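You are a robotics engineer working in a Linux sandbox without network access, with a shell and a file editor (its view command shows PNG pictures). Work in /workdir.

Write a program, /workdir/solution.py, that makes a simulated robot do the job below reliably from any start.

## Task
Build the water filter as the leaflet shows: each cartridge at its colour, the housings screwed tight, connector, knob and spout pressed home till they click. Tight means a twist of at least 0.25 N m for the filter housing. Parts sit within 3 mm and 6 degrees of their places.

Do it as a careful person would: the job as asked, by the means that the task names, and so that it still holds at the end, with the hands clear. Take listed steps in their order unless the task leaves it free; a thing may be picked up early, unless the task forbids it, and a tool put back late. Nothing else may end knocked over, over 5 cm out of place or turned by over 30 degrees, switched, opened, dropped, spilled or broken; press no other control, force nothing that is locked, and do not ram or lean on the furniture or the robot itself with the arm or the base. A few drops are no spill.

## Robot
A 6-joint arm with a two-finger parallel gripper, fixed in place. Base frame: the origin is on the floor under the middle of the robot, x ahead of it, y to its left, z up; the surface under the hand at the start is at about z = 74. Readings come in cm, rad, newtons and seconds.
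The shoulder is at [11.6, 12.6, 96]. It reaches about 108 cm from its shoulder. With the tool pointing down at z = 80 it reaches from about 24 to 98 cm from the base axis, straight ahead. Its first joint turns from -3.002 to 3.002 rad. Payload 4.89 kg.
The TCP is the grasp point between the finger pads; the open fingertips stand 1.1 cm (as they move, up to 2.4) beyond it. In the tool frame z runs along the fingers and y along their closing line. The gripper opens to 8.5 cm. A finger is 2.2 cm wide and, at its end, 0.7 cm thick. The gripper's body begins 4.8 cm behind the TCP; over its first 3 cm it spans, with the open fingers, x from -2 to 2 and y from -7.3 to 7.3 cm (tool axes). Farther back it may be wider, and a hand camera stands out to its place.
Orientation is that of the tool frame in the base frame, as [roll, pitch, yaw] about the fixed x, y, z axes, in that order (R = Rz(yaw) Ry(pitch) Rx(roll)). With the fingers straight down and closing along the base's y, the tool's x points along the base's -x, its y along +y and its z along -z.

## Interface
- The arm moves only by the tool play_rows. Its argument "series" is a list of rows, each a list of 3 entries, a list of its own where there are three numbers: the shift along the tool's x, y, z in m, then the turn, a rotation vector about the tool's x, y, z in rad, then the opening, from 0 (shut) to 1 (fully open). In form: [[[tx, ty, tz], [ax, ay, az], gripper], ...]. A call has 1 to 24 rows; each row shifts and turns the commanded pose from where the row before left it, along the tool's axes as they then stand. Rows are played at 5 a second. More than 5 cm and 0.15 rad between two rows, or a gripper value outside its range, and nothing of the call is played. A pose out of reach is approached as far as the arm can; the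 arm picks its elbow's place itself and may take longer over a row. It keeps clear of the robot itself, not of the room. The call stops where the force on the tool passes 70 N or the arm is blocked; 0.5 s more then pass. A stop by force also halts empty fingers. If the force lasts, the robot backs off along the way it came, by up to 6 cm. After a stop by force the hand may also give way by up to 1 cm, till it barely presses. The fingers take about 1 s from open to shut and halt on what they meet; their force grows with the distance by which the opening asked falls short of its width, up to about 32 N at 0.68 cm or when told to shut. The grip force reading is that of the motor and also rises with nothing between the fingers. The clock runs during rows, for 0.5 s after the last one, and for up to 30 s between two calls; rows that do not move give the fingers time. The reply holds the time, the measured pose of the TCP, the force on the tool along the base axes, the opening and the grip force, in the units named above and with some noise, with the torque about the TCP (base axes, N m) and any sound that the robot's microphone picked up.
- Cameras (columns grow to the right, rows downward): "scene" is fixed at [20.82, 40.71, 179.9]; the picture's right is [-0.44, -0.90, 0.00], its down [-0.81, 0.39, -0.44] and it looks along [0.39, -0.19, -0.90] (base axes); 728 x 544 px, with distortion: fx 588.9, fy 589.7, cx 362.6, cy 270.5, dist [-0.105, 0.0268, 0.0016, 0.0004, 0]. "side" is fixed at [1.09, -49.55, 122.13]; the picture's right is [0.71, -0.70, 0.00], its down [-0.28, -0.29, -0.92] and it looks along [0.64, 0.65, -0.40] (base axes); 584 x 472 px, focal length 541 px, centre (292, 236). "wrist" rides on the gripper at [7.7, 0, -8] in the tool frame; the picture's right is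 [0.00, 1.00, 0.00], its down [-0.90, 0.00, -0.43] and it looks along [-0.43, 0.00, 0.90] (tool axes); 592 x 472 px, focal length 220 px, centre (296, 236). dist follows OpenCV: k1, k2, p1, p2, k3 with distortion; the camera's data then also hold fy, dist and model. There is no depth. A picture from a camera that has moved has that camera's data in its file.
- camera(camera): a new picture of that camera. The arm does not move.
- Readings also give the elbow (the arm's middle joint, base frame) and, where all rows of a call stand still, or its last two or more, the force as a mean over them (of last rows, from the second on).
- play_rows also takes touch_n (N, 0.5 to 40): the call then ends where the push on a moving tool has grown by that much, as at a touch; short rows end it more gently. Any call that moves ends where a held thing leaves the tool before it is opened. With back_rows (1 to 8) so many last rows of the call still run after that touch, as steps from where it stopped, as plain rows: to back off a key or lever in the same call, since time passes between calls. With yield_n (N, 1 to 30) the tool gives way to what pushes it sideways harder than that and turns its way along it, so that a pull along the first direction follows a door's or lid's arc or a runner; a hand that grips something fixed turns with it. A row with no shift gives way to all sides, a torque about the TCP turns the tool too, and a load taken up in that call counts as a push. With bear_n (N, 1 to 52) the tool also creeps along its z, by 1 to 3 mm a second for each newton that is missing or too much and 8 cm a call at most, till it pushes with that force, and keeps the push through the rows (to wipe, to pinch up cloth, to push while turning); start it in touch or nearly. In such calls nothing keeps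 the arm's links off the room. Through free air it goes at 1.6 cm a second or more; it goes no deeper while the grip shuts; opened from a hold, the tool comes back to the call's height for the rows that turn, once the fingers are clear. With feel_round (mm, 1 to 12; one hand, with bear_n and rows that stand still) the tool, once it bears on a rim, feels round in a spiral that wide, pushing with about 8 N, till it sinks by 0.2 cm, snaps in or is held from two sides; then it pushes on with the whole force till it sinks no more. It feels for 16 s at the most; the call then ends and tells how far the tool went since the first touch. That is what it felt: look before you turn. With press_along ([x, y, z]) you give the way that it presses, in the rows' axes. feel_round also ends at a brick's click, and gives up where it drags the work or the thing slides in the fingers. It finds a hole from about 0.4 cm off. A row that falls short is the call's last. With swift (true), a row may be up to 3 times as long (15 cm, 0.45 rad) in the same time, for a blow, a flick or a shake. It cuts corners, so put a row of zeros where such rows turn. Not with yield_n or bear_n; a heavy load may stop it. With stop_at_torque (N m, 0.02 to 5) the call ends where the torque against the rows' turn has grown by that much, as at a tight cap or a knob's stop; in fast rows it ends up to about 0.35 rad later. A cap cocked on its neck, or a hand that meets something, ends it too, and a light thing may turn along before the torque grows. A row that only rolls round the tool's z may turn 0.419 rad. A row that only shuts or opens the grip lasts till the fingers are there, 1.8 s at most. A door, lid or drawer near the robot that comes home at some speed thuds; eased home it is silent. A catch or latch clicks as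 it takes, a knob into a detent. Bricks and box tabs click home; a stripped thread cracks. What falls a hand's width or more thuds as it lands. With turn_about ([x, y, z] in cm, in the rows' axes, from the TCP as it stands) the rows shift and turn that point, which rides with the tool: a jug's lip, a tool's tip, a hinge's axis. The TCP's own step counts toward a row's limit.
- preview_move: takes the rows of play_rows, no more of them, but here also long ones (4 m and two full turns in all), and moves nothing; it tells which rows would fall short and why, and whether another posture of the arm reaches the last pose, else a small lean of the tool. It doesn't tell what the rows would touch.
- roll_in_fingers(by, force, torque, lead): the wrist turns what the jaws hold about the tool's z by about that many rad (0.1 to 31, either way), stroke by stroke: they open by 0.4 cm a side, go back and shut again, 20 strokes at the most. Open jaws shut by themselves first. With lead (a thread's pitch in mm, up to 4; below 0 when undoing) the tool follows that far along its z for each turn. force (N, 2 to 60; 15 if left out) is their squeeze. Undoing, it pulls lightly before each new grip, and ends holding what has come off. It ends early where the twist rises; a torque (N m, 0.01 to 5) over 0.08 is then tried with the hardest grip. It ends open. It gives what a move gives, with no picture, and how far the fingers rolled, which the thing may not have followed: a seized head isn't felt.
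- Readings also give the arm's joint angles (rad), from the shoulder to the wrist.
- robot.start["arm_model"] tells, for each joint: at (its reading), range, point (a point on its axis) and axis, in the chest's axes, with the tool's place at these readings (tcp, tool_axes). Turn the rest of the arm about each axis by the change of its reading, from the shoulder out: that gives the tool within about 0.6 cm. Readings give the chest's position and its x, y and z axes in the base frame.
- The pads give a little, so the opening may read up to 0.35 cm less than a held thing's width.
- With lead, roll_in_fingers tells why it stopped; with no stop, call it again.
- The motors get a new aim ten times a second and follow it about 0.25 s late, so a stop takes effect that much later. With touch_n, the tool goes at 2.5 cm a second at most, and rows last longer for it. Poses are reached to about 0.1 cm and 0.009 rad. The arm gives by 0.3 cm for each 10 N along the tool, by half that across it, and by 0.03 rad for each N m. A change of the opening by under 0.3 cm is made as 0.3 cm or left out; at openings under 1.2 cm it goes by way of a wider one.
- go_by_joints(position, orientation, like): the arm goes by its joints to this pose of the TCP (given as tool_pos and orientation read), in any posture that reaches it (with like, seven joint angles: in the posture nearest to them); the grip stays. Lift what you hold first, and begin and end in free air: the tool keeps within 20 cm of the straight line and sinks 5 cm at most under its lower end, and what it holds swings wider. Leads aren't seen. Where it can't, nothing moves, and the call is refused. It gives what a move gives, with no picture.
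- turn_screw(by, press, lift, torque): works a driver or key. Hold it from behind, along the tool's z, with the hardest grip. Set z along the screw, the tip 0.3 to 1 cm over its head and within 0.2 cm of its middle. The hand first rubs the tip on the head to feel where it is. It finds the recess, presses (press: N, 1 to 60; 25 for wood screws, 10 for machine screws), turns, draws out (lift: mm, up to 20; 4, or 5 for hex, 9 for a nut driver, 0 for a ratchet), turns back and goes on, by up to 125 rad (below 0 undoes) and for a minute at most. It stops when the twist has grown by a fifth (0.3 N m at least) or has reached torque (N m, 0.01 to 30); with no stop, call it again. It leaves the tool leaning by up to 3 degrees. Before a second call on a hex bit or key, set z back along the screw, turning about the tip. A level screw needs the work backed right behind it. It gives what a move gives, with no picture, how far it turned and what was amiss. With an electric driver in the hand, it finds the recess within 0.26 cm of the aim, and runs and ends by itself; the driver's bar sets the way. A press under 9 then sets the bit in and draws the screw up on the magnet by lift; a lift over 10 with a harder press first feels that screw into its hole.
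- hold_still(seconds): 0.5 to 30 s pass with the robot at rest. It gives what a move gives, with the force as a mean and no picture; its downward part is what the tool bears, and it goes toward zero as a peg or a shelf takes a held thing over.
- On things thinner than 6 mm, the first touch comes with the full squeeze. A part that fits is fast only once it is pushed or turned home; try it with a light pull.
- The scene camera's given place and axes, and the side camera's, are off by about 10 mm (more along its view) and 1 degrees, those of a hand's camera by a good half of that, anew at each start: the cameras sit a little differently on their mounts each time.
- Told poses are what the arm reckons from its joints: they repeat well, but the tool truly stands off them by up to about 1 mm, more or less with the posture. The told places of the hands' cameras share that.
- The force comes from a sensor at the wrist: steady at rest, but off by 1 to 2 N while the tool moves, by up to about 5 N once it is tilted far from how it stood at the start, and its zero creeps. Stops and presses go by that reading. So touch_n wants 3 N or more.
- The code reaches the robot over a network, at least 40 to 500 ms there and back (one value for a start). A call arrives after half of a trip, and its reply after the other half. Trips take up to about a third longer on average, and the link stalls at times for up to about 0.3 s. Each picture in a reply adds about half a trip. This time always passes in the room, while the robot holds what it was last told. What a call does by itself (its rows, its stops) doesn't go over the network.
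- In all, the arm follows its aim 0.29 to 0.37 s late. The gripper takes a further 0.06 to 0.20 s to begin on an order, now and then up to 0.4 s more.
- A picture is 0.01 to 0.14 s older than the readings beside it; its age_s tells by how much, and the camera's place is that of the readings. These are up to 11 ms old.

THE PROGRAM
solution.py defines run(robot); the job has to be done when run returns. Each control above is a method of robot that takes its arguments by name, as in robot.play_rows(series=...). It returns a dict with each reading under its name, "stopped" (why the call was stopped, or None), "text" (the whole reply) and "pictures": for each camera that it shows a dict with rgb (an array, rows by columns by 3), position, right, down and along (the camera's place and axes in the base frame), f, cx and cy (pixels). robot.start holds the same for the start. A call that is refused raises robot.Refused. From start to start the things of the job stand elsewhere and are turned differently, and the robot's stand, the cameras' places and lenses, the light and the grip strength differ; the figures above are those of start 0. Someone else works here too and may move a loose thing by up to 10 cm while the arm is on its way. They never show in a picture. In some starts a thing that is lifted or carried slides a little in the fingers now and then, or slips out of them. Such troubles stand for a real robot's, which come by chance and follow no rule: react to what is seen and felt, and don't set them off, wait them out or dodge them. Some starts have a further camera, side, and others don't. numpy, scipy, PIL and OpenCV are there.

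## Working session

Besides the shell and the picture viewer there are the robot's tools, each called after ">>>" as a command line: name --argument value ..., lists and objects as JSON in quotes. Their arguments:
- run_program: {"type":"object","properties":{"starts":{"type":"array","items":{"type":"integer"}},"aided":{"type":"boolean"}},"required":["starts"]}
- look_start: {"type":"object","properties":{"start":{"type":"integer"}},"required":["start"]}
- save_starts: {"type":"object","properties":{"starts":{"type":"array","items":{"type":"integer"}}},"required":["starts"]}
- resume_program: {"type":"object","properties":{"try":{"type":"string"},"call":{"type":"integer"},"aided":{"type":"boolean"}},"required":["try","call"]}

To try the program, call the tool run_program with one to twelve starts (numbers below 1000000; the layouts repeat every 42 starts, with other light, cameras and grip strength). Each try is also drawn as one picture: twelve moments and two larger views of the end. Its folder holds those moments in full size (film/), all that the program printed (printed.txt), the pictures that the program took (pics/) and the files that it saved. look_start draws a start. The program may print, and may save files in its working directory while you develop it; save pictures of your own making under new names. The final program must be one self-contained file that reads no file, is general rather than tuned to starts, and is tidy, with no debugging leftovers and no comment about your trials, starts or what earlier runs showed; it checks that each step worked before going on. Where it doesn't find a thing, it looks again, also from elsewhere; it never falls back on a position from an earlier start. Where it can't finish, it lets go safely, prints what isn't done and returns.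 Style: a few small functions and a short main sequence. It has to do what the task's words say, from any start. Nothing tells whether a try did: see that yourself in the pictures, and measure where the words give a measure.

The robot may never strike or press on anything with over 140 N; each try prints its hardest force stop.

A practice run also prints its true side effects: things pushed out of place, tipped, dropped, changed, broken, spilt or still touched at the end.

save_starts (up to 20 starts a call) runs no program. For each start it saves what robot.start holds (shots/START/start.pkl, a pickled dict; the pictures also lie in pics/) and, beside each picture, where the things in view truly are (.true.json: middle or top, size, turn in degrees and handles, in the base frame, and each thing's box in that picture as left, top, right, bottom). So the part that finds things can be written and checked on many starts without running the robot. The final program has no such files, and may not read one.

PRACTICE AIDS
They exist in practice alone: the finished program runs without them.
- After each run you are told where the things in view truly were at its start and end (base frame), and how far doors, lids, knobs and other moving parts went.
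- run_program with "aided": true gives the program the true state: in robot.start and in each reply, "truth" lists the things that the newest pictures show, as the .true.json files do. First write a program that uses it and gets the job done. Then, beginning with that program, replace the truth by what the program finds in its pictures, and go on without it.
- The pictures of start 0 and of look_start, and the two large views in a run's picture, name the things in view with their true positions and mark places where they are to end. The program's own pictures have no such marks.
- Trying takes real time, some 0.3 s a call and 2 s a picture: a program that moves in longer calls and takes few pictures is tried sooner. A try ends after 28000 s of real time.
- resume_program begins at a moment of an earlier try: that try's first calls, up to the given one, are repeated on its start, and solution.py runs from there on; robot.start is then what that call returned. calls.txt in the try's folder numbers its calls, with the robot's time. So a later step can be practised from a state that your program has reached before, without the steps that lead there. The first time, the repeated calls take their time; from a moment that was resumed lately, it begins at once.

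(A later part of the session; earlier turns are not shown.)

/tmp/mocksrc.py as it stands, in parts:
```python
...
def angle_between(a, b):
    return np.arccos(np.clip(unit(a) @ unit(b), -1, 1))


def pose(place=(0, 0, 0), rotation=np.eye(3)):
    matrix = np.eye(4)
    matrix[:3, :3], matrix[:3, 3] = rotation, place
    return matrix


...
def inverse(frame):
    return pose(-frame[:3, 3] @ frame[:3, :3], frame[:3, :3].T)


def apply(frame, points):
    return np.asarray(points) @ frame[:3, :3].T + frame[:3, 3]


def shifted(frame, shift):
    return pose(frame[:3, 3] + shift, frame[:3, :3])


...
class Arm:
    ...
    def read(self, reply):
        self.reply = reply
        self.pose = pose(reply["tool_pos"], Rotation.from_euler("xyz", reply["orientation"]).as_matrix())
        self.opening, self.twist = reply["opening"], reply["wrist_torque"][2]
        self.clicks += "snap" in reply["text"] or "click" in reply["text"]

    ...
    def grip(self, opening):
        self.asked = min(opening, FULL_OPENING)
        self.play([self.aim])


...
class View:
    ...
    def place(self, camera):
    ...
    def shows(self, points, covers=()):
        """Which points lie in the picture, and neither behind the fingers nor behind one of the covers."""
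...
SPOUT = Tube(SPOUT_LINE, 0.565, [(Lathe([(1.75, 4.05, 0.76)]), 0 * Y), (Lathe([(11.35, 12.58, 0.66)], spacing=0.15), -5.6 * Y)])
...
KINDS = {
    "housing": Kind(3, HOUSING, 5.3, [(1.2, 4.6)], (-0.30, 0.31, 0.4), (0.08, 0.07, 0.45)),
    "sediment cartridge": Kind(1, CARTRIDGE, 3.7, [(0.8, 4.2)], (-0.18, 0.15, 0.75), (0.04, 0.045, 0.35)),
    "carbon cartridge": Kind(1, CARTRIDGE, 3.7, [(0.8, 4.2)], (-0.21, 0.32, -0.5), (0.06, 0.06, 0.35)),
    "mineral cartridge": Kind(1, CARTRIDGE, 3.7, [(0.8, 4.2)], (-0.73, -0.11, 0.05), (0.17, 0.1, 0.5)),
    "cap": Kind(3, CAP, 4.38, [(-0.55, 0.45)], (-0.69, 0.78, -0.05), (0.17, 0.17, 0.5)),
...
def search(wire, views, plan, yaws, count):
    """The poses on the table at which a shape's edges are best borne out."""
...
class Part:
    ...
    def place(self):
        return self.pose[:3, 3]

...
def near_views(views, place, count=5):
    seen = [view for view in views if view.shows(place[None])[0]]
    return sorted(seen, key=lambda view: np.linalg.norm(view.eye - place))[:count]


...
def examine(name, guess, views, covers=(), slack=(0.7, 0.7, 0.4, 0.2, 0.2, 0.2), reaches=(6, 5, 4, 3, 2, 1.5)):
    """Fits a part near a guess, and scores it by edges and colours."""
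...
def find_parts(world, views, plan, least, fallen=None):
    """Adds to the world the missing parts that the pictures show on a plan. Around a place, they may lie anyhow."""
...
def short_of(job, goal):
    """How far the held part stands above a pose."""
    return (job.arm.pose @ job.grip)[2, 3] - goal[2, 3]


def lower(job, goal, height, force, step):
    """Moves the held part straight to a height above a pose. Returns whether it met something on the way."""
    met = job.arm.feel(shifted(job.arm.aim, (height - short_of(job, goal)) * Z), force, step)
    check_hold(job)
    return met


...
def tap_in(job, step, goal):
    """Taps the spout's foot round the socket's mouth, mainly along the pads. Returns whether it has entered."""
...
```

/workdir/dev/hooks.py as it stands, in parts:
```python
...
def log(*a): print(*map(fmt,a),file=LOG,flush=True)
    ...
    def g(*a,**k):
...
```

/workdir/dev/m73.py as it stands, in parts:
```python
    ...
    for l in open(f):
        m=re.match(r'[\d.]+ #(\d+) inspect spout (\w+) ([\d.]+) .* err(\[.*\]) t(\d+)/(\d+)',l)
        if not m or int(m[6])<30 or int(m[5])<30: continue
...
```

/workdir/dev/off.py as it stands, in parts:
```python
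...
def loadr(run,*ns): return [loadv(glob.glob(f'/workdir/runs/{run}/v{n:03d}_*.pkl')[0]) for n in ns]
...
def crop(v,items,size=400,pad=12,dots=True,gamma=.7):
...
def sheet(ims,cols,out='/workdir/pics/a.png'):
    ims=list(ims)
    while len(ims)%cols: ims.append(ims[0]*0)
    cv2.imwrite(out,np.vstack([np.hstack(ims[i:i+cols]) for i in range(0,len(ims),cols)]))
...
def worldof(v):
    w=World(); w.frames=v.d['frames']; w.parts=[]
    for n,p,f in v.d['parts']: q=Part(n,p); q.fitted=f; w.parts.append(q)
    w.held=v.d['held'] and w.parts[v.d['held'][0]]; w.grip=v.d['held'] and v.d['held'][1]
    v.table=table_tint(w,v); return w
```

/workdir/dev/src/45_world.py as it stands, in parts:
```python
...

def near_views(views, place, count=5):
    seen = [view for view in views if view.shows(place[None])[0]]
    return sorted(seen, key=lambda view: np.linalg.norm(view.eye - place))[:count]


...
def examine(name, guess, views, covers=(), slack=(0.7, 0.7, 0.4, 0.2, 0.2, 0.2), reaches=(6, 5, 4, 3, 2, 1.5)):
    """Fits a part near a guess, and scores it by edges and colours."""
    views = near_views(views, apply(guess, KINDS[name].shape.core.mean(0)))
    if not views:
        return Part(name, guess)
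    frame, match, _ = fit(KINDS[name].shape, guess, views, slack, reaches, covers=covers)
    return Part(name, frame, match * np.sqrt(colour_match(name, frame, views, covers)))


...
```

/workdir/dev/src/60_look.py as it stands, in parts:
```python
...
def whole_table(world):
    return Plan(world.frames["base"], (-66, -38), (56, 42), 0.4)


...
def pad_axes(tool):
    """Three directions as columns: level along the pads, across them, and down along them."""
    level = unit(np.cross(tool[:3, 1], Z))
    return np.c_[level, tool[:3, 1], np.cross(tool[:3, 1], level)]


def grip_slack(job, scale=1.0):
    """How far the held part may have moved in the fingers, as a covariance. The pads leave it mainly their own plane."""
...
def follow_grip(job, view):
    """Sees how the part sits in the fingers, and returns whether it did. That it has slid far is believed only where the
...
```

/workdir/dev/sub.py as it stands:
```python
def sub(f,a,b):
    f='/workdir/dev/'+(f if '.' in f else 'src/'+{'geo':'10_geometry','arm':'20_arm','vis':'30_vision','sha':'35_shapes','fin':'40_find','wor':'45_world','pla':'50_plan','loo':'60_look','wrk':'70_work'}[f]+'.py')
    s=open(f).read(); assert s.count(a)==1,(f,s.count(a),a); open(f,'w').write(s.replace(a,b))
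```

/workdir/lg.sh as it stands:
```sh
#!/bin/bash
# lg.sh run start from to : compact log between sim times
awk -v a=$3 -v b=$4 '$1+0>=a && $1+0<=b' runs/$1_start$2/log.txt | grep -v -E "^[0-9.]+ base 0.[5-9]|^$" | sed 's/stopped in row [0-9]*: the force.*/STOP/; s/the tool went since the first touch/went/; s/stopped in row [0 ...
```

```bash
cd /workdir; head -3 runs/020_start88/calls.txt; awk '$1>1750 && $1<1757 || $1>1770 && $1<1776 || $1>1858 && $1<1864' runs/020_start88/err.txt | cut -c1-150; cat dev/src/20_arm.py | sed -n 1,150p
```

```text
1 0.9 s play_rows
2 3.9 s play_rows
3 4.0 s camera
1750.1 pick 9 False [-14.14 10.94 -13.42] [-0.00 -0.00 -0.01] [ 2.  1. -1.]
1751.6 pick 2 False [0.09 0.02 -3.79] [-0.06 -0.02 -0.05] [-1. -6.  7.]
1752.8 pick 2 False [0.03 0.01 0.03] [0.05 0.00 -0.04] [-3.  3. -2.]
1754.7 pick 6 touch_n False [-0.03 -0.00 -2.11] [0.02 0.02 0.02] [-3.  3. -2.]
1756.1 pick 1 False [0.00 0.00 0.00] [0.01 0.01 0.01] [-1.  1. -1.]
1770.3 pick 9 False [-13.63 11.07 -13.68] [-0.03 0.01 0.00] [ 1. -1.  4.]
1771.8 pick 2 False [-0.02 0.01 -3.91] [0.03 -0.02 -0.05] [ 1. -1. -3.]
1773.8 pick 6 touch_n False [-0.02 0.01 -2.10] [0.03 -0.03 0.07] [ 1. -1. -3.]
1775.5 pick 1 False [0.00 0.00 0.00] [0.03 -0.01 0.23] [-0. -4. -1.]
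1858.2 pick 9 False [-15.37 10.18 -13.33] [-0.02 -0.02 0.05] [ 2.  1. -3.]
1859.8 pick 2 False [-0.02 0.02 -3.94] [-0.00 -0.03 0.02] [-4.  4.  4.]
1861.7 pick 6 touch_n False [0.00 0.02 -2.14] [-0.01 0.05 -0.04] [-4.  4.  4.]
1863.3 pick 1 False [0.00 0.00 0.00] [-0.02 0.06 0.10] [ 2. -9.  3.]


# ---------------------------------------------------------------- the arm

FULL_OPENING = 8.5
SHOULDER = np.array([6.0, 0.0, 96.0])
REACH = 80.8
ROLL_LIMIT = 2.95
HAND_BALLS = np.array([[8.3, 0, -9.7, 2.6], [5.3, 0, -12, 1.6], [-5, 0, -11.3, 2.5]] + [[0, 0, z, 4.1] for z in (-12.5, -15, -18, -21)])


def tip_depth(opening):
    """How far the fingertips stand beyond the TCP."""
    return np.sqrt(5.75 ** 2 - (opening / 2 - 0.57) ** 2) - 3.3


def wrist_joints(place, pointing):
    """The middles of the three wrist joints, from the forearm out, for a TCP and the way that the fingers point."""
    last = place - 24.2 * pointing
    span = last - SHOULDER
    side = heading(bearing(span) - np.arcsin(13.4 / max(np.hypot(*span[:2]), 14)) + np.pi / 2)
    middle = last - 10 * unit(np.cross(pointing, side))
    return np.array([middle - 13.4 * side, middle, last])


def roll_of(goal):
    """The last joint's angle at a tool pose."""
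    _, middle, last = wrist_joints(goal[:3, 3], goal[:3, 2])
    return np.arctan2((last - middle) @ goal[:3, 1], (middle - last) @ goal[:3, 0])


def rolled(place, pointing, roll):
    """The tool pose with the last joint at a given angle."""
    _, middle, last = wrist_joints(place, pointing)
    x = turn(roll * pointing) @ unit(middle - last)
    return pose(place, np.array([x, np.cross(pointing, x), pointing]).T)


def overreach(goal):
    return np.linalg.norm(wrist_joints(goal[:3, 3], goal[:3, 2])[0] - SHOULDER) - REACH


def arm_balls(tool):
    """Balls (x, y, z, radius) that cover the hand's body and camera, the wrist and the forearm, in that order."""
    first, middle, last = wrist_joints(tool[:3, 3], tool[:3, 2])
    span = np.linalg.norm(first - SHOULDER)
    way, part = (first - SHOULDER) / span, (42.5 ** 2 - 39.2 ** 2 + span ** 2) / (2 * span)
    elbow = SHOULDER + part * way + np.sqrt(max(42.5 ** 2 - part ** 2, 0)) * unit(Z - way[2] * way)
    links = [last, 1.3 * last - 0.3 * middle, middle, 1.2 * middle - 0.2 * first, (middle + first) / 2, *np.linspace(first, elbow, 8)]
    return np.vstack([np.c_[apply(tool, HAND_BALLS[:, :3]), HAND_BALLS[:, 3]], np.c_[links, np.full(len(links), 5.5)]])


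def reachable(goal, spare=0.0):
    """Whether the arm gets there, with some room to spare between its own links."""
    if not 16 + 4 * spare - REACH < overreach(goal) < 0 or abs(roll_of(goal)) > ROLL_LIMIT - 0.05 * spare:
        return False
    balls = arm_balls(goal)
    hand, forearm = balls[:len(HAND_BALLS)], balls[-8:]
    apart = np.linalg.norm(hand[:, None, :3] - forearm[:, :3], axis=2) - hand[:, 3:] - forearm[:, 3]
    return apart.min() > 0.3 + 0.5 * spare and (np.hypot(*(balls[:-7] - [*SHOULDER, 0])[:, :2].T) - balls[:-7, 3]).min() > 11 + spare


def drawn_in(goal, spare=0.0):
    """The pose, drawn level toward the robot as far as the arm's reach asks."""
    while overreach(goal) > -spare and np.hypot(*goal[:2, 3]) > 40:
        goal = shifted(goal, -0.4 * heading(bearing(goal[:3, 3] - SHOULDER)))
    return goal


def line(start, goal, step=4.3, swivel=0.13, via=()):
    """Poses along a move, straight or by way of some places. The last joint turns evenly and so never passes its ends."""
    rolls = roll_of(start), roll_of(goal)
    tilt = turn_vector(swing(start[:3, 2], goal[:3, 2]))
    corners = np.array([start[:3, 3], *via, goal[:3, 3]])
    runs = np.r_[0, np.cumsum(np.linalg.norm(np.diff(corners, axis=0), axis=1))]
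    count = int(runs[-1] / step) + 1
    while True:
        poses = [start] + [rolled([np.interp(share * runs[-1], runs, column) for column in corners.T], turn(share * tilt) @ start[:3, 2],
                                  rolls[0] + share * (rolls[1] - rolls[0])) for share in np.arange(1, count + 1) / count]
        widest = max(np.linalg.norm(turn_vector(a[:3, :3].T @ b[:3, :3])) for a, b in zip(poses, poses[1:]))
        if widest <= swivel:
            return poses[1:]
        count = max(count + 1, int(count * widest / swivel))


class Arm:
    """Plays poses as rows, and keeps the commanded pose and the latest readings."""

    def __init__(self, robot):
        self.robot = robot
        self.asked, self.clicks = FULL_OPENING, 0
        self.read(robot.start)
        self.aim = self.pose

    def read(self, reply):
        self.reply = reply
        self.pose = pose(reply["tool_pos"], Rotation.from_euler("xyz", reply["orientation"]).as_matrix())
        self.opening, self.twist = reply["opening"], reply["wrist_torque"][2]
        self.clicks += "snap" in reply["text"] or "click" in reply["text"]

    def play(self, poses, **options):
        """Plays one row for each pose. Returns why it stopped, or None."""
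        for first in range(0, len(poses), 24):
            rows = []
            for goal in poses[first:first + 24]:
                change = inverse(self.aim) @ goal
                rows.append([(change[:3, 3] / 100).tolist(), turn_vector(change[:3, :3]).tolist(), float(self.asked / FULL_OPENING)])
                self.aim = goal
            self.read(self.robot.play_rows(series=rows, **options))
            stop, pressed = self.reply["stopped"], np.linalg.norm(self.reply["contact_force"]) > 12
            astray = np.linalg.norm(self.pose[:3, 3] - self.aim[:3, 3]) > 0.8 or np.abs(self.pose - self.aim)[:3, :3].max() > 0.03
            if stop or "bear_n" in options:
                self.aim, astray = self.pose, False
            elif not pressed:
                self.aim = between(self.aim, self.pose, 1.0 if astray else 0.6)
            if stop or astray:
                return stop or "the arm fell short"
        return None

    def move(self, *goals, smooth=False):
        """Goes through free air, smoothly or with a short rest at each corner."""
        poses = [self.aim]
        for goal in goals:
            if not np.allclose(goal, poses[-1], atol=1e-3):
                poses += line(poses[-1], goal) + [goal] * (not smooth or goal is goals[-1])
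        stop = self.play(poses[1:] or poses)
        if stop:
            raise Setback(f"a move was cut short ({stop})")

    def settle(self, goal):
        """Goes to a pose, and corrects what is left of the arm's own error."""
        self.move(goal)
        if np.linalg.norm((self.pose - goal)[:2, 3]) > 0.06:
            self.move(goal)

    def feel(self, goal, force, step=0.5):
        """Goes slowly toward a pose. Returns whether something met the hand on the way."""
        return bool(self.play(line(self.aim, goal, step) + [goal], touch_n=force))

    def roll(self, angle, pace, **options):
        """Turns the tool about its own axis."""
        count = int(abs(angle) / pace) + 1
        return self.play([self.aim @ pose(rotation=turn(angle * k / count * Z)) for k in range(1, count + 1)], **options)

    def grip(self, opening):
        self.asked = min(opening, FULL_OPENING)
        self.play([self.aim])
```

```bash
cd /workdir/dev; cp -r src old/src_ctx10a; python3 - <<'E'
from sub import sub
sub('wor','''def near_views(views, place, count=5):
    seen = [view for view in views if view.shows(place[None])[0]]
    return sorted(seen, key=lambda view: np.linalg.norm(view.eye - place))[:count]
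''','''def near_views(views, points, count=5):
    seen = [view for view in views if view.shows(points).mean() > 0.35]
    return sorted(seen, key=lambda view: np.linalg.norm(view.eye - points.mean(0)))[:count]
''')
sub('wor','near_views(views, apply(guess, KINDS[name].shape.core.mean(0)))','near_views(views, apply(guess, KINDS[name].shape.core))')
E
grep -n near_views src/*.py; cat > m82.py <<'E'
from off import *
import re
ims=[]
for f in sorted(glob.glob('/workdir/runs/0[12][09]_start*/log.txt')):
    run=f.split('/')[-2]
    if run[:3] not in('019','020'): continue
    for l in open(f):
        m=re.match(r'\S+ #(\d+) inhand 0.00 ',l)
        if not m: continue
        v=loadr(run,int(m[1]))[0]
        if not v.name.endswith('line_up.pkl'): continue
        w=worldof(v)
        if w.held.name!='spout': continue
        class J: pass
        job=J(); job.held=w.held; job.grip=w.grip; job.arm=J(); job.arm.pose=v.tool; job.arm.opening=v.opening; w.held.pose=v.tool@w.grip
        before=w.held.pose.copy(); k=examine('spout',before,[v],slack=grip_slack(job),reaches=(7,5,4,3,2,1.5)); ok=follow_grip(job,v)
        T=[t for t in v.truth if t['name']=='filter spout']
        e=lambda p:(apply(p,[0,-2.8,8])-T[0]['centre'])@pad_axes(v.tool) if T else None
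        print(run,m[1],ok,round(k.score,2),'foot moved',(w.held.place-before[:3,3])@pad_axes(v.tool),'err',e(before),'->',e(w.held.pose),'tilt %.1f'%np.degrees(angle_between(w.held.axis,Z)),T and T[0]['tilt'])
        ims.append(crop(v,[(SPOUT,w.held.pose)],380))
sheet(ims[::3][:8],4)
E
timeout 300 python3 m82.py | sed 's/_start/_/'
```

```text
src/45_world.py:222:def near_views(views, points, count=5):
src/45_world.py:236:    views = near_views(views, apply(guess, KINDS[name].shape.core))
019_57 411 True 0.71 foot moved [ 0.151 -0.031  0.103] err [-0.036  0.008  0.027] -> [ 0.005 -0.004  0.124] tilt 0.8 2
019_57 412 True 0.69 foot moved [ 0.132 -0.024  0.105] err [-0.036  0.008 -0.013] -> [-0.003 -0.003  0.088] tilt 0.7 2
019_65 305 True 0.65 foot moved [-0.018  0.02  -0.087] err [-0.081 -0.116  0.244] -> [-0.078 -0.105  0.161] tilt 0.3 1
019_74 268 True 0.29 foot moved [ 0.122 -0.003  0.005] err [-0.834  0.009 -0.274] -> [-0.801  0.008 -0.268] tilt 0.5 6
019_74 269 True 0.27 foot moved [ 0.045  0.    -0.002] err [-0.893  0.066 -0.223] -> [-0.885  0.067 -0.225] tilt 0.4 6
019_74 297 True 0.42 foot moved [-0.17  -0.037  0.073] err [-0.36   0.102  0.128] -> [-0.404  0.091  0.211] tilt 0.7 11
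019_74 298 True 0.44 foot moved [-0.208 -0.048  0.067] err [-0.372  0.062  0.048] -> [-0.424  0.048  0.128] tilt 1.0 11
019_75 415 True 0.67 foot moved [ 0.12  -0.027  0.028] err [-0.176 -0.013  0.087] -> [-0.143 -0.023  0.109] tilt 0.4 1
019_75 416 True 0.63 foot moved [ 0.137 -0.026  0.025] err [-0.236  0.007  0.097] -> [-0.199 -0.002  0.116] tilt 0.5 1
019_76 317 True 0.42 foot moved [-0.114  0.087  0.653] err [-0.007  0.014 -0.511] -> [-0.032  0.04   0.121] tilt 0.8 1
019_76 318 True 0.44 foot moved [-0.082  0.073  0.652] err [-0.042 -0.096 -0.554] -> [-0.049 -0.075  0.08 ] tilt 0.6 1
020_80 307 True 0.7 foot moved [0.514 0.059 0.   ] err [ 0.258  0.039 -0.02 ] -> [ 0.393  0.061 -0.026] tilt 2.5 1
020_82 281 True 0.44 foot moved [ 0.374 -0.022  0.059] err [ 0.22  -0.013  0.063] -> [ 0.302 -0.016  0.133] tilt 1.8 1
020_82 282 True 0.38 foot moved [ 0.276 -0.008  0.101] err [ 0.212 -0.041  0.056] -> [ 0.262 -0.038  0.163] tilt 1.2 1
020_86 304 True 0.54 foot moved [ 0.358 -0.046 -0.029] err [-0.248  0.05   0.181] -> [-0.149  0.032  0.165] tilt 1.8 2
020_86 305 True 0.49 foot moved [ 0.42  0.01 -0.01] err [-0.244  0.058  0.179] -> [-0.127  0.059  0.173] tilt 2.6 2
020_87 304 True 0.58 foot moved [-0.171  0.078  0.001] err [ 0.025 -0.04   0.106] -> [-0.044 -0.009  0.091] tilt 0.8 1
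020_87 305 True 0.58 foot moved [-0.136  0.067 -0.002] err [ 0.074 -0.005  0.102] -> [0.024 0.021 0.085] tilt 0.8 1
020_88 275 True 0.63 foot moved [-0.303  0.043  0.152] err [ 0.206 -0.03  -0.096] -> [ 0.11  -0.01   0.049] tilt 1.2 1
020_88 276 True 0.58 foot moved [-0.199 -0.002  0.139] err [ 0.233  0.016 -0.049] -> [0.166 0.019 0.092] tilt 0.6 1
020_88 286 True 0.7 foot moved [-0.465 -0.041 -0.118] err [ 0.16  -0.028  0.353] -> [ 0.067 -0.032  0.23 ] tilt 2.5 2
020_88 287 True 0.66 foot moved [-0.509 -0.035 -0.123] err [ 0.179 -0.043  0.333] -> [ 0.069 -0.045  0.208] tilt 2.7 2
020_88 288 True 0.66 foot moved [-0.495 -0.037 -0.116] err [ 0.168 -0.066  0.329] -> [ 0.056 -0.07   0.212] tilt 2.8 3
020_88 289 True 0.61 foot moved [-0.5   -0.03  -0.115] err [ 0.172 -0.028  0.324] -> [ 0.052 -0.032  0.208] tilt 2.4 2
020_89 341 True 0.53 foot moved [-0.227  0.04   0.019] err [0.116 0.063 0.178] -> [0.054 0.078 0.19 ] tilt 1.5 1
020_89 342 True 0.55 foot moved [-0.214  0.047  0.032] err [0.085 0.088 0.2  ] -> [0.026 0.105 0.223] tilt 1.0 1
020_92 242 True 0.66 foot moved [ 0.078 -0.013  0.057] err [-0.097  0.065  0.11 ] -> [-0.075  0.06   0.17 ] tilt 0.6 1
020_92 243 True 0.63 foot moved [0.091 0.003 0.064] err [-0.033  0.084  0.08 ] -> [-0.002  0.083  0.143] tilt 0.6 1
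```

View /workdir/pics/a.png

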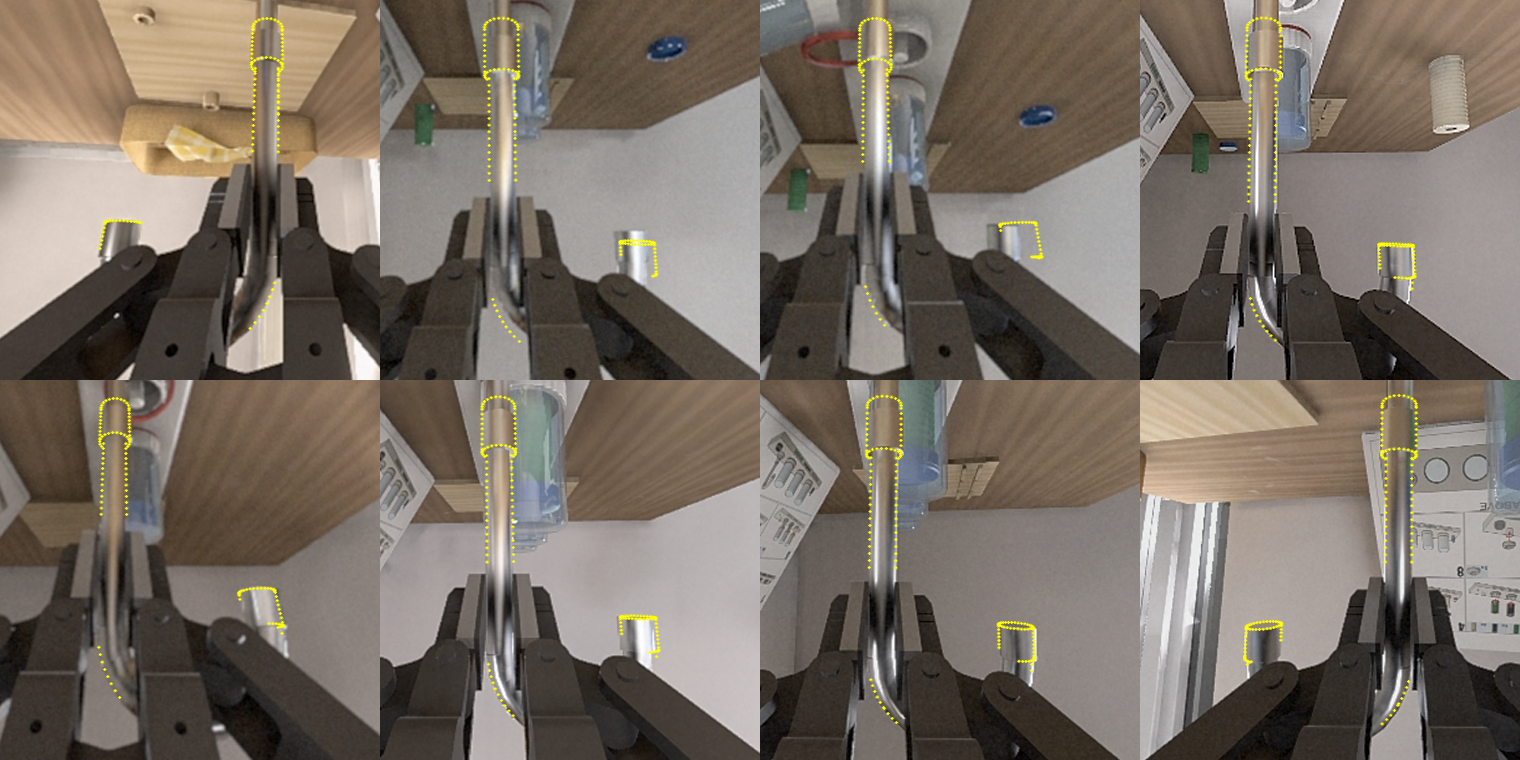

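```bash
cd /workdir/dev; cat > m83.py <<'E'
from off import *
import re
ims=[]
for f in sorted(glob.glob('/workdir/runs/0[12][09]_start*/log.txt')):
    run=f.split('/')[-2]
    if run[:3] not in('019','020'): continue
    L=open(f).read().split('\n'); F=None
    for i,l in enumerate(L):
        if 'SETBACK pick the spout did not' not in l: continue
        t=float(l.split()[0]); ins=[x for x in L[:i] if ' inspect spout' in x][-1]; g=[x for x in L[:i] if ' grasp ' in x][-1]
        n=int(re.search(r'#(\d+)',ins)[1])
        try: a,b=loadr(run,n+1,n+2)
        except IndexError: continue
        w=worldof(a); p=[q for q in w.parts if q.name=='spout'][0]
        g_=inverse(p.pose)@shifted(a.tool,-6*Z)
        print(run[4:],n,'shut to %.2f'%(b.opening-1),ins[ins.find('True')+5:][:4],ins[ins.find('err'):],g[g.find('slant'):][:32],'tcp in spout',g_[:3,3].round(1),'y',g_[:3,1].round(1))
        if run[:3]=='020' and run[-2:] in('88','80'): ims.append(crop(a,[(SPOUT,p.pose)],380))
sheet(ims[:4],4)
E
timeout 300 python3 m83.py | sed 's/_start/_/'; cd ..; ./lg.sh 020 80 1640 2500 150 | grep -v -E "tap_in|recover$|audit$|refind_base$|search_near$|missing \[\] |set_down$|nudge$|touch=|line_up$|poke|grasp . s cost inf" | head -50
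```

```text
start56 342 shut to 0.00 0.55 err[0.02 0.02 -0.06] t93/95 slant 90.00 lean 4.67 gap 1.50 s tcp in spout [ 2.3 -0.  12.2] y [-0.  1. -0.]
start56 345 shut to 0.00 0.44 err[0.00 -0.02 -0.05] t92/95 slant 90.00 lean 5.18 gap 1.50 s tcp in spout [ 2.3 -0.  12.2] y [0. 1. 0.]
start56 348 shut to 0.00 0.33 err[-0.01 -0.06 -0.12] t92/95 slant 90.00 lean 5.59 gap 1.50 s tcp in spout [ 2.3  0.  12.2] y [ 0.  1. -0.]
start68 339 shut to 0.00 0.59 err[0.01 0.02 -0.07] t94/96 slant 90.00 lean 7.64 gap 1.50 s tcp in spout [ 2.3  0.  12.2] y [-0.  1.  0.]
start80 278 shut to 0.00 0.71 err[0.13 -0.01 0.27] t81/78 slant -90.00 lean 35.69 gap 1.50 tcp in spout [ 2.5 -0.  10.6] y [-0. -1.  0.]
start80 283 shut to 0.00 0.65 err[0.08 -0.01 0.21] t83/78 slant -90.00 lean 37.13 gap 1.50 tcp in spout [ 2.4  0.  10.6] y [ 0. -1. -0.]
start83 258 shut to -0.01 0.37 err[-23.65 23.39 7.92] t77/66 slant -35.00 lean 47.13 gap 1.50 tcp in spout [ 0.4 -0.  11.2] y [ 0. -1. -0.]
start83 261 shut to -0.01 0.40 err[-23.85 23.11 8.31] t80/66 slant -35.00 lean 52.26 gap 1.50 tcp in spout [ 0.5  0.  11.2] y [ 0. -1. -0.]
start83 264 shut to -0.01 0.39 err[-23.90 23.14 8.36] t80/66 slant -35.00 lean 52.15 gap 1.50 tcp in spout [ 0.4  0.1 11.2] y [ 0. -1.  0.]
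start83 267 shut to -0.01 0.40 err[-24.11 23.07 8.79] t83/66 slant -35.00 lean 53.95 gap 1.50 tcp in spout [ 0.5 -0.  11.2] y [-0. -1. -0.]
start88 251 shut to 0.00 0.55 err[-0.12 -0.06 0.65] t97/92 slant 90.00 lean 15.72 gap 1.50  tcp in spout [ 2.4 -0.  10.6] y [ 0.  1. -0.]
start88 254 shut to 0.00 0.62 err[-0.02 0.08 0.12] t91/92 slant 90.00 lean 11.37 gap 1.50  tcp in spout [ 2.4  0.  10.6] y [0. 1. 0.]
start88 266 shut to 0.00 0.62 err[0.03 0.09 0.07] t93/96 slant 90.00 lean 3.56 gap 1.50 s tcp in spout [ 2.5 -0.  10.6] y [ 0.  1. -0.]
1649.00 picked w 1.16 f 40.10 [0.05 0.00 -0.04]
1655.70 SLID line_up spout [12.47 -7.77 14.81] tilt 79 / 0.17 w 3.12 down [0.47 -0.00 0.88]
1655.70 TESTDROP spout [16.65 2.40 23.22]
1668.60 #220 found spout 0.66 [27.34 -1.14 1.63] err[0.12 -0.02 0.03] t78/78
1708.90 #224 inspect spout True 0.71 [27.35 -1.27 1.89] moved [-0.08 -0.02 0.34] err[0.14 -0.05 0.09] t80/78
1719.20 #226 inspect spout True 0.70 [27.26 -1.24 2.22] moved [0.04 0.08 0.33] err[0.08 -0.05 0.13] t82/78
1719.20 nudgeplan [21.23 2.64 1.29] [-1.21 -3.29 -0.14] lean 0.00
1754.40 #232 found spout 0.65 [27.36 -1.25 2.09] err[0.15 -0.03 0.12] t81/78
1754.40 #232 inspect spout False 0.70 [26.54 -3.21 2.23] moved [0.00 0.00 0.00] err[-0.64 -2.02 0.14] t82/78
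1788.60 #234 inspect spout True 0.72 [27.41 -1.31 1.98] moved [-0.06 -0.04 -0.11] err[0.12 0.07 -0.04] t81/78
1798.80 #236 inspect spout True 0.71 [27.42 -1.34 2.13] moved [-0.04 -0.01 0.15] err[0.19 -0.07 0.23] t81/78
1798.80 nudgeplan [21.32 2.56 1.48] [-1.21 -3.29 -0.14] lean 0.00
1835.80 #242 found spout 0.67 [27.37 -1.29 2.11] err[0.15 -0.04 0.13] t81/78
1835.80 #242 inspect spout False 0.71 [26.70 -3.31 2.14] moved [0.00 0.00 0.00] err[-0.54 -2.04 0.23] t81/78
1869.90 #244 inspect spout True 0.70 [27.46 -1.45 2.23] moved [-0.17 -0.06 0.12] err[0.17 -0.05 0.07] t83/78
1880.00 #246 inspect spout True 0.69 [27.32 -1.25 2.07] moved [0.22 0.10 -0.16] err[0.11 -0.01 0.10] t81/78
1880.00 nudgeplan [21.26 2.64 1.31] [-1.21 -3.29 -0.14] lean 0.00
1906.60 #248 inspect spout True 0.74 [27.36 -1.27 1.92] moved [1.79 -1.08 -0.15] err[0.12 -0.01 0.06] t80/78
1906.60 nudgeplan [21.28 2.62 1.33] [-1.21 -3.29 -0.14] lean 0.00
1943.10 #254 found spout 0.64 [27.36 -1.24 1.86] err[0.14 -0.01 0.06] t80/78
1943.10 #254 inspect spout False 0.74 [26.63 -3.24 1.93] moved [0.00 0.00 0.00] err[-0.60 -1.98 0.06] t80/78
1977.30 #256 inspect spout True 0.71 [27.45 -1.40 2.00] moved [-0.18 -0.07 0.14] err[0.18 -0.06 0.01] t82/78
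1987.40 #258 inspect spout True 0.73 [27.39 -1.27 2.11] moved [0.14 0.04 0.11] err[0.18 -0.05 0.21] t81/78
1987.40 nudgeplan [21.33 2.61 1.46] [-1.21 -3.29 -0.14] lean 0.00
2007.50 SETBACK fetch the spout could not be taken the right way up
2016.90 #260 inspect spout True 0.39 [26.89 -1.64 3.45] moved [1.54 -0.50 1.33] err[-0.19 -0.62 1.32] t90/78
2016.90 nudgeplan [23.54 2.47 2.44] [-2.02 -2.86 -0.14] lean 0.00
2045.30 #262 inspect spout True 0.37 [26.36 -1.59 3.75] moved [1.62 -0.97 0.30] err[-0.63 -0.69 1.27] t93/78
2045.30 nudgeplan [20.43 2.19 2.95] [-1.21 -3.29 -0.14] lean 17.19
2082.50 #268 found spout 0.68 [27.38 -1.28 1.96] err[0.17 -0.06 0.12] t81/78
2082.50 #268 inspect spout False 0.37 [25.64 -3.56 3.75] moved [0.00 0.00 0.00] err[-1.35 -2.66 1.28] t93/78
2116.70 #270 inspect spout True 0.75 [27.31 -1.17 1.50] moved [0.13 0.04 -0.46] err[0.08 0.09 -0.21] t79/78
2127.10 #272 inspect spout True 0.69 [27.26 -1.16 2.18] moved [0.02 0.05 0.67] err[0.10 -0.03 0.16] t82/78
2127.10 nudgeplan [21.27 2.70 1.35] [-1.21 -3.29 -0.14] lean 0.00
2155.30 #274 inspect spout True 0.70 [27.33 -1.36 2.97] moved [1.61 -1.08 0.80] err[0.14 -0.09 0.48] t85/78
2155.30 nudgeplan [21.24 2.54 1.44] [-1.21 -3.29 -0.14] lean 0.00
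2182.20 #276 inspect spout True 0.58 [27.16 -1.44 3.57] moved [1.76 -0.87 0.59] err[0.02 -0.12 0.56] t88/78
2182.20 nudgeplan [18.92 0.94 3.11] [-0.32 -3.49 -0.14] lean 17.19
2208.50 #278 inspect spout True 0.71 [27.40 -2.62 2.22] moved [0.83 -0.58 -1.35] err[0.13 -0.01 0.27] t81/78
2208.50 grasp 5 s cost 33.40 slant -90.00 lean 35.69 gap 1.50 seats False roll -2.59
2225.10 SETBACK pick the spout did not come between the fingers
2237.00 #281 inspect spout True 0.70 [27.62 -2.72 2.97] moved [-0.14 -0.21 0.75] err[0.12 0.03 0.01] t87/87
2237.00 nudgeplan [21.09 1.36 1.99] [-1.21 -3.29 -0.14] lean 17.19
2264.30 #283 inspect spout True 0.65 [27.53 -2.85 2.53] moved [1.71 -0.93 -0.44] err[0.08 -0.01 0.21] t83/78
2264.30 grasp 5 s cost 32.30 slant -90.00 lean 37.13 gap 1.50 seats False roll -2.55
2281.20 SETBACK pick the spout did not come between the fingers
2292.70 #286 inspect spout True 0.70 [27.65 -2.10 2.24] moved [0.72 -0.25 -0.28] err[0.16 -0.02 0.21] t82/79
2292.70 grasp 5 s cost 33.23 slant -90.00 lean 35.17 gap 1.50 seats False roll -2.63
2310.90 picked w 1.08 f 40.60 [0.08 0.00 -0.06]
2320.70 #288 inhand 0.00 -0.00 [0.00 0.00 0.00] deg 0.00 err[0.06 -0.03 0.26] t90/87
```

```bash
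cd /workdir/dev; python3 - <<'E'
from sub import sub
sub('pla','''    """How much of a stretch of a part's axis lies between the pads."""
    points = apply(grip, np.outer(np.linspace(*stretch, 40), Z))
''','''    """How much of a strip along a stretch of a part's axis lies between the pads."""
    strip = np.array(list(product(np.linspace(*stretch, 40), np.linspace(-0.4, 0.4, 5))))
    points = grip[:3, 3] + strip @ [grip[:3, 2], np.cross(Y, grip[:3, 2])]
''')
sub('wrk','''    if not tap_in(job, step, goal):
        return False
    lower(job, goal, 0.7, 5, 0.3)
''','''    if not tap_in(job, step, goal) or lower(job, goal, 0.7, 5, 0.3) and short_of(job, goal) > 1.05:
        return False
''')
sub('wor','def find_parts(world, views, plan, least, fallen=None):','def find_parts(world, views, plan, fallen=None):')
sub('wor','''            if part.score > least and''','''            if part.score > (0.35 if fallen is None or shape is SPOUT else 0.45) and''')
sub('loo','''    find_parts(world, views, whole_table(world), 0.35)


def search_near''','''    find_parts(world, views, whole_table(world))


def search_near''')
sub('loo','whole_table(world), 0.35)','whole_table(world))')
sub('loo','(20, 20), 0.4), 0.45, place)','(20, 20), 0.4), place)')
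E
cd ..; f(){ echo "== $1"; ./lg.sh 020 $1 $2 $3 150 | grep -v -E "tap_in|recover$|audit$|refind_base$|search_near$|missing \[\] |set_down$|nudge$|line_up$|poke$|drop_seal$" | head -${4:-40}; }; f 82 330 640 40;  f 90 95 600 45
```

```text
== 82
332.00 picked w 0.68 f 31.00 [0.03 0.00 -0.19]
343.10 SLID line_up seal [-0.20 -1.61 5.04] tilt 25 / 0.31 w 0.00 down [-0.00 -0.00 1.00]
    343.10 line_up at [3.68 1.28 11.35] F [0.40 0.30 0.00] Tz -0.01 w 0.00 stopped in row 6: the held thing left the tool; the commanded pose is now t
343.10 SETBACK line_up a move was cut short (stopped in row 6: the held thing left the tool; the commanded pose is now the measured one)
356.50 #57 found seal 0.88 [7.31 -0.62 4.24] err[-0.03 0.10 0.12] t25/25
365.30 #59 SITS seal 0.58 [-0.02 0.04 0.01] deg 0.34 err[-0.05 0.00 0.13] t0/0
365.30 #59 SITS seal 0.57 [0.06 0.01 0.04] deg 0.95 err[-0.16 0.09 0.12] t0/0
371.60 #61 inspect seal True 0.90 [7.46 -0.54 4.08] moved [-0.01 -0.01 -0.03] err[-0.02 0.09 0.10] t25/25
371.60 ease_seal
389.60 #63 inspect seal True 0.65 [6.65 -0.15 3.96] moved [0.42 0.80 -0.12] err[-0.12 0.10 -0.12] t32/26
389.60 ease_seal
409.80 #65 inspect seal True 0.82 [6.52 0.02 4.05] moved [0.18 0.13 0.09] err[-0.05 0.09 -0.04] t26/26
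409.80 ease_seal
    417.10 poke touch=4 at [10.38 0.15 6.26] F [0.50 -0.30 -0.20] Tz -0.02 w 0.00 STOP
427.30 #67 inspect seal True 0.82 [6.48 0.02 4.06] moved [-0.01 0.04 0.01] err[0.02 0.08 -0.03] t25/26
427.30 grasp 3 s cost inf
427.30 nudgeplan
427.30 SETBACK nudge the seal lies where it can't be gripped
440.90 #69 inspect seal True 0.64 [6.49 0.02 4.10] moved [0.00 -0.01 0.05] err[0.02 0.09 0.02] t26/26
440.90 grasp 3 s cost inf
440.90 nudgeplan
440.90 SETBACK nudge the seal lies where it can't be gripped
454.00 #71 inspect seal True 0.46 [6.47 0.03 4.16] moved [0.01 0.01 0.06] err[0.01 0.09 0.08] t26/26
454.00 grasp 3 s cost inf
454.00 nudgeplan [4.24 -0.00 5.22] [2.56 -2.38 -0.15] lean 17.19
481.10 #73 inspect seal True 0.47 [6.66 -0.14 4.05] moved [1.31 1.31 -0.11] err[-0.01 0.12 -0.03] t25/25
481.10 grasp 3 s cost inf
481.10 nudgeplan
481.10 SETBACK nudge the seal lies where it can't be gripped
514.30 missing ['seal'] cpu 140
514.30 #79 inspect seal False 0.47 [6.66 -0.14 4.05] moved [0.00 0.00 0.00] err[-0.01 0.12 -0.03] t25/25
514.30 SETBACK find_loose the seal was not found
514.30 GIVEUP seal
555.30 #81 inspect sediment cartridge True 0.67 [-31.67 22.56 1.84] moved [-0.06 0.05 -0.05] err[-0.09 -0.01 0.16] t90/90
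555.30 grasp 1 s cost 22.32 slant 57.00 lean 36.19 gap 0.80 seats False roll 0.02
566.90 picked w 3.81 f 32.10 [-0.01 0.00 -0.02]
580.30 #83 inhand 0.71 0.80 [0.07 -0.00 -0.06] deg 0.16 err[0.14 0.11 0.15] t0/179
    585.00 set_down touch=3 at [21.52 -20.60 8.22] F [-3.00 -1.20 -1.20] Tz -0.41 w 3.81 STOP
594.60 #85 inspect sediment cartridge True 0.51 [19.78 -21.10 4.25] moved [-0.04 0.20 0.01] err[0.04 -0.00 0.18] t1/180
594.60 grasp 1 s cost 0.46 slant 0.00 lean 0.73 gap 1.50 seats True roll 0.12
== 90
102.70 SLID line_up seal [-0.01 -0.35 3.13] tilt 24 / 0.33 w 2.69 down [-0.00 -0.00 1.00]
102.70 TESTDROP seal [-8.26 2.00 9.39]
116.70 #21 found seal 0.83 [-10.38 1.45 4.12] err[-0.04 -0.02 -0.03] t25/24
131.50 #25 inspect seal True 0.87 [-10.27 1.49 3.94] moved [0.00 -0.03 -0.10] err[-0.01 -0.01 -0.13] t24/24
131.50 ease_seal
    142.10 poke touch=9 at [-9.12 3.33 5.54] F [0.00 0.60 -0.10] Tz 0.01 w 0.00 STOP
148.90 #27 inspect seal True 0.77 [-10.74 0.70 4.04] moved [-0.75 0.54 0.10] err[0.05 0.05 -0.13] t27/26
148.90 ease_seal
170.40 #29 inspect seal True 0.79 [-11.00 0.33 3.87] moved [-0.34 0.29 -0.17] err[0.05 0.10 -0.20] t25/23
170.40 ease_seal
188.80 #31 inspect seal True 0.79 [-11.17 0.11 3.78] moved [-0.20 0.19 -0.09] err[0.06 0.01 -0.08] t19/18
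188.80 grasp 0 s cost 7.27 slant -0.00 lean 1.60 gap 0.80 seats True roll 0.65
    200.80 pick touch=4 at [-9.06 -0.82 6.97] F [0.20 -0.10 0.60] Tz 0.00 w 1.41 STOP
202.30 SETBACK pick the seal did not come between the fingers
212.20 #34 inspect seal True 0.51 [-11.10 -0.02 3.78] moved [-0.13 -0.05 -0.01] err[0.03 -0.13 0.11] t17/14
212.20 grasp 4 s cost inf
212.20 nudgeplan [-9.23 -1.29 4.51] [2.04 -2.85 -0.15] lean 0.00
244.00 #36 inspect seal True 0.59 [-11.12 0.07 3.54] moved [1.91 1.06 -0.24] err[0.01 -0.04 -0.13] t14/14
244.00 grasp 4 s cost inf
244.00 nudgeplan
244.00 SETBACK nudge the seal lies where it can't be gripped
285.20 missing ['seal'] cpu 136
285.20 #42 inspect seal False 0.59 [-11.12 0.07 3.54] moved [0.00 0.00 0.00] err[0.01 -0.04 -0.13] t14/14
321.10 #44 inspect seal True 0.87 [-31.74 -7.14 1.85] moved [0.02 0.06 0.07] err[-0.02 -0.01 -0.01] t0/0
321.10 grasp 0 s cost 0.63 slant -0.00 lean 0.01 gap 1.50 seats True roll -0.04
331.90 picked w 0.67 f 33.20 [-0.04 0.00 -0.13]
338.90 #46 inhand 0.72 0.71 [0.08 -0.00 -0.01] deg 1.09 err[-0.04 0.06 -0.14] t1/1
342.20 #47 inhand 0.68 0.66 [0.00 -0.01 -0.01] deg 0.09 err[0.03 0.00 -0.16] t0/0
    349.10 drop_seal touch=3 at [-9.15 0.57 7.03] F [-0.70 0.90 1.30] Tz 0.00 w 0.67 STOP
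352.70 #48 SITS seal 0.62 [0.07 0.07 0.02] deg 0.89 err[-0.09 0.01 -0.12] t0/0
352.70 DONE seal err[-0.09 0.01 -0.12] t0/0 
360.10 #50 inspect seal True 0.86 [-38.76 -7.94 1.95] moved [-0.00 0.03 -0.03] err[-0.00 0.04 -0.07] t0/0
360.10 grasp 0 s cost 0.63 slant -0.00 lean 0.01 gap 1.50 seats True roll 0.05
    369.40 pick touch=4 at [-36.78 -6.47 4.23] F [0.10 0.60 0.20] Tz -0.02 w 2.08 STOP
371.20 picked w 0.63 f 33.60 [0.04 0.00 -0.13]
377.70 SLID line_up seal [-3.03 5.64 3.90] tilt 16 / 0.18 w 2.60 down [-0.00 0.00 1.00]
377.70 TESTDROP seal [-19.84 -9.03 7.65]
391.60 #55 found seal 0.79 [-23.71 -9.55 1.56] err[0.02 0.05 0.05] t11/16
391.60 missing ['seal'] cpu 143
399.40 #57 SITS seal 0.69 [0.07 -0.00 0.10] deg 2.18 err[-0.18 0.04 -0.05] t0/0
407.30 #59 inspect seal True 0.81 [-23.63 -9.65 1.51] moved [-0.07 0.02 0.03] err[0.00 -0.02 0.07] t16/16
407.30 grasp 0 s cost 0.87 slant 0.00 lean 16.28 gap 1.50 seats True roll -0.03
418.40 picked w 0.63 f 33.20 [-0.12 0.00 -0.18]
425.40 #61 inhand 0.79 0.74 [0.07 -0.04 0.17] deg 2.52 err[0.02 0.08 -0.17] t2/3
428.60 #62 inhand 0.72 0.74 [0.01 -0.01 -0.02] deg 0.35 err[0.00 0.04 -0.18] t1/1
```

```bash
cd /workdir/dev; python3 pic.py 4 380 82:61:5.8,0,3.5:5 82:63:5.8,0,3.5:5 82:66:5.8,0,3.5:5 82:67:5.8,0,3.5:5 90:31:-11.2,0,3.5:5 90:34:-11.2,0,3.5:5 90:36:-11.2,0,3.5:5 90:41:-11.2,0,3.5:5; cd ..;  f(){ echo "== $1"; ./lg.sh 020 $1 $2 $3 130 | grep -E "inspect|ease|poke touch|SETB|DONE|nudgeplan|picked" | head -${4:-40}; }; f 79 255 460 14;  f 87 240 520 20; f 88 260 520 16; f 92 180 400 14
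```

```text
== 79
288.50 #55 inspect seal True 0.93 [4.13 0.25 4.09] moved [-0.00 0.01 -0.03] err[-0.00 0.05 -0.08] t24/24
288.50 ease_seal
    295.40 poke touch=4 at [0.34 0.82 6.28] F [0.30 0.10 1.90] Tz 0.01 w 0.00 STOP
305.10 #57 inspect seal True 0.92 [4.12 0.27 4.14] moved [0.02 0.01 0.05] err[-0.01 0.07 -0.03] t24/24
305.10 ease_seal
    313.60 poke touch=4 at [0.35 0.89 6.30] F [0.30 0.10 1.40] Tz 0.00 w 0.00 STOP
323.30 #59 inspect seal True 0.89 [4.12 0.23 4.18] moved [-0.04 -0.00 0.04] err[-0.01 0.03 0.01] t24/24
323.30 ease_seal
    330.30 poke touch=4 at [0.34 0.80 6.29] F [-0.20 0.20 0.90] Tz -0.01 w 0.00 STOP
340.00 #61 inspect seal True 0.92 [4.12 0.25 4.17] moved [0.02 0.00 -0.01] err[-0.01 0.05 0.00] t24/24
351.60 SETBACK pick the seal did not come between the fingers
361.70 #64 inspect seal True 0.67 [4.22 0.45 4.14] moved [0.22 -0.08 -0.04] err[-0.03 0.07 -0.04] t23/24
373.20 SETBACK pick the seal did not come between the fingers
383.30 #67 inspect seal True 0.49 [5.33 0.32 4.24] moved [-0.04 -1.12 0.10] err[-0.02 0.02 -0.03] t26/25
== 87
267.40 #55 inspect seal True 0.87 [5.09 0.97 4.20] moved [-0.00 -0.01 0.12] err[0.01 0.01 0.10] t26/25
267.40 ease_seal
285.40 #57 inspect seal True 0.83 [5.29 0.60 4.23] moved [-0.33 -0.26 0.03] err[-0.03 -0.01 0.14] t26/25
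285.40 ease_seal
302.50 #59 inspect seal True 0.82 [5.45 0.40 4.16] moved [-0.18 -0.18 -0.08] err[-0.04 0.01 0.06] t24/25
302.50 ease_seal
    313.60 poke touch=9 at [7.76 -2.43 6.52] F [-0.20 -0.10 1.40] Tz 0.01 w 0.00 STOP
319.90 #61 inspect seal True 0.81 [5.55 0.22 4.07] moved [-0.16 -0.13 -0.09] err[-0.02 -0.05 0.07] t25/25
319.90 nudgeplan
319.90 SETBACK nudge the seal lies where it can't be gripped
333.30 #63 inspect seal True 0.63 [5.53 0.23 4.07] moved [0.01 0.02 0.01] err[-0.04 -0.04 0.08] t25/25
333.30 nudgeplan
333.30 SETBACK nudge the seal lies where it can't be gripped
346.40 #65 inspect seal True 0.47 [5.54 0.22 4.15] moved [-0.01 -0.01 0.08] err[-0.03 -0.06 0.16] t25/25
360.50 picked w 0.59 f 33.80 [-0.08 0.00 -0.11]
361.60 SETBACK draw_out the seal slipped out of the fingers
466.20 #84 inspect seal True 0.45 [5.55 0.08 4.04] moved [-0.00 0.02 -0.03] err[0.00 -0.05 -0.02] t23/22
466.20 ease_seal
495.10 #90 inspect seal False 0.45 [5.55 0.08 4.04] moved [0.00 0.00 0.00] err[-0.27 0.09 1.08] t23/0
495.10 SETBACK find_loose the seal was not found
== 88
289.80 #52 inspect seal True 0.94 [4.23 -0.54 4.15] moved [0.03 -0.02 -0.01] err[0.07 0.01 -0.01] t24/24
289.80 ease_seal
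    296.60 poke touch=4 at [0.53 -1.80 5.60] F [-0.40 -0.40 1.90] Tz 0.00 w 0.00 STOP
305.60 #54 inspect seal True 0.89 [4.87 -0.36 4.26] moved [0.06 -0.67 0.11] err[0.04 -0.04 -0.00] t26/26
305.60 ease_seal
321.10 #56 inspect seal True 0.88 [5.55 -0.11 4.11] moved [0.11 -0.72 -0.16] err[-0.04 -0.05 -0.06] t23/23
321.10 ease_seal
    331.30 poke touch=9 at [8.64 1.18 6.27] F [-0.30 1.10 0.80] Tz 0.00 w 0.00 STOP
337.50 #58 inspect seal True 0.87 [5.92 0.01 4.09] moved [0.05 -0.39 -0.02] err[0.06 -0.09 0.02] t20/20
349.40 picked w 0.67 f 35.60 [0.05 0.00 -0.25]
353.70 SETBACK draw_out the seal is stuck
361.60 #61 inspect seal True 0.67 [5.89 0.00 4.11] moved [0.00 0.09 -0.13] err[0.00 0.01 0.04] t20/19
369.70 SETBACK pick the seal has something in the way of the fingers
377.60 #64 inspect seal True 0.49 [5.89 -0.01 4.07] moved [-0.01 0.00 -0.03] err[0.00 -0.00 0.01] t19/19
388.30 SETBACK pick the seal has something in the way of the fingers
407.00 #71 inspect seal False 0.49 [5.89 -0.01 4.07] moved [0.00 0.00 0.00] err[0.00 -0.00 0.01] t19/19
== 92
212.90 #37 inspect seal True 0.91 [7.30 0.04 4.24] moved [0.02 0.01 -0.09] err[0.00 0.02 -0.06] t25/25
212.90 ease_seal
    219.00 poke touch=4 at [11.20 0.19 7.46] F [-0.20 -0.20 0.10] Tz 0.02 w 0.00 STOP
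229.20 #39 inspect seal True 0.91 [7.32 0.06 4.21] moved [0.01 -0.02 -0.03] err[0.03 0.03 -0.09] t24/25
229.20 ease_seal
    235.30 poke touch=4 at [11.24 0.32 7.47] F [0.00 0.30 0.60] Tz 0.01 w 0.00 STOP
245.50 #41 inspect seal True 0.92 [7.27 0.05 4.23] moved [-0.01 0.05 0.02] err[-0.03 0.02 -0.06] t24/25
245.50 ease_seal
    251.50 poke touch=4 at [11.19 0.19 7.45] F [0.10 0.10 0.40] Tz 0.02 w 0.00 STOP
261.70 #43 inspect seal True 0.91 [7.27 0.02 4.25] moved [-0.02 -0.00 0.02] err[-0.03 -0.00 -0.04] t25/25
261.70 nudgeplan [5.00 -0.03 5.26] [1.93 -2.92 -0.14] lean 17.19
289.60 #45 inspect seal True 0.91 [7.50 0.38 4.21] moved [2.16 0.80 -0.04] err[0.02 0.04 0.02] t24/24
302.20 SETBACK pick the seal did not come between the fingers
312.80 #48 inspect seal True 0.61 [5.81 0.48 4.27] moved [0.20 1.68 0.06] err[0.04 0.05 0.08] t25/25
```

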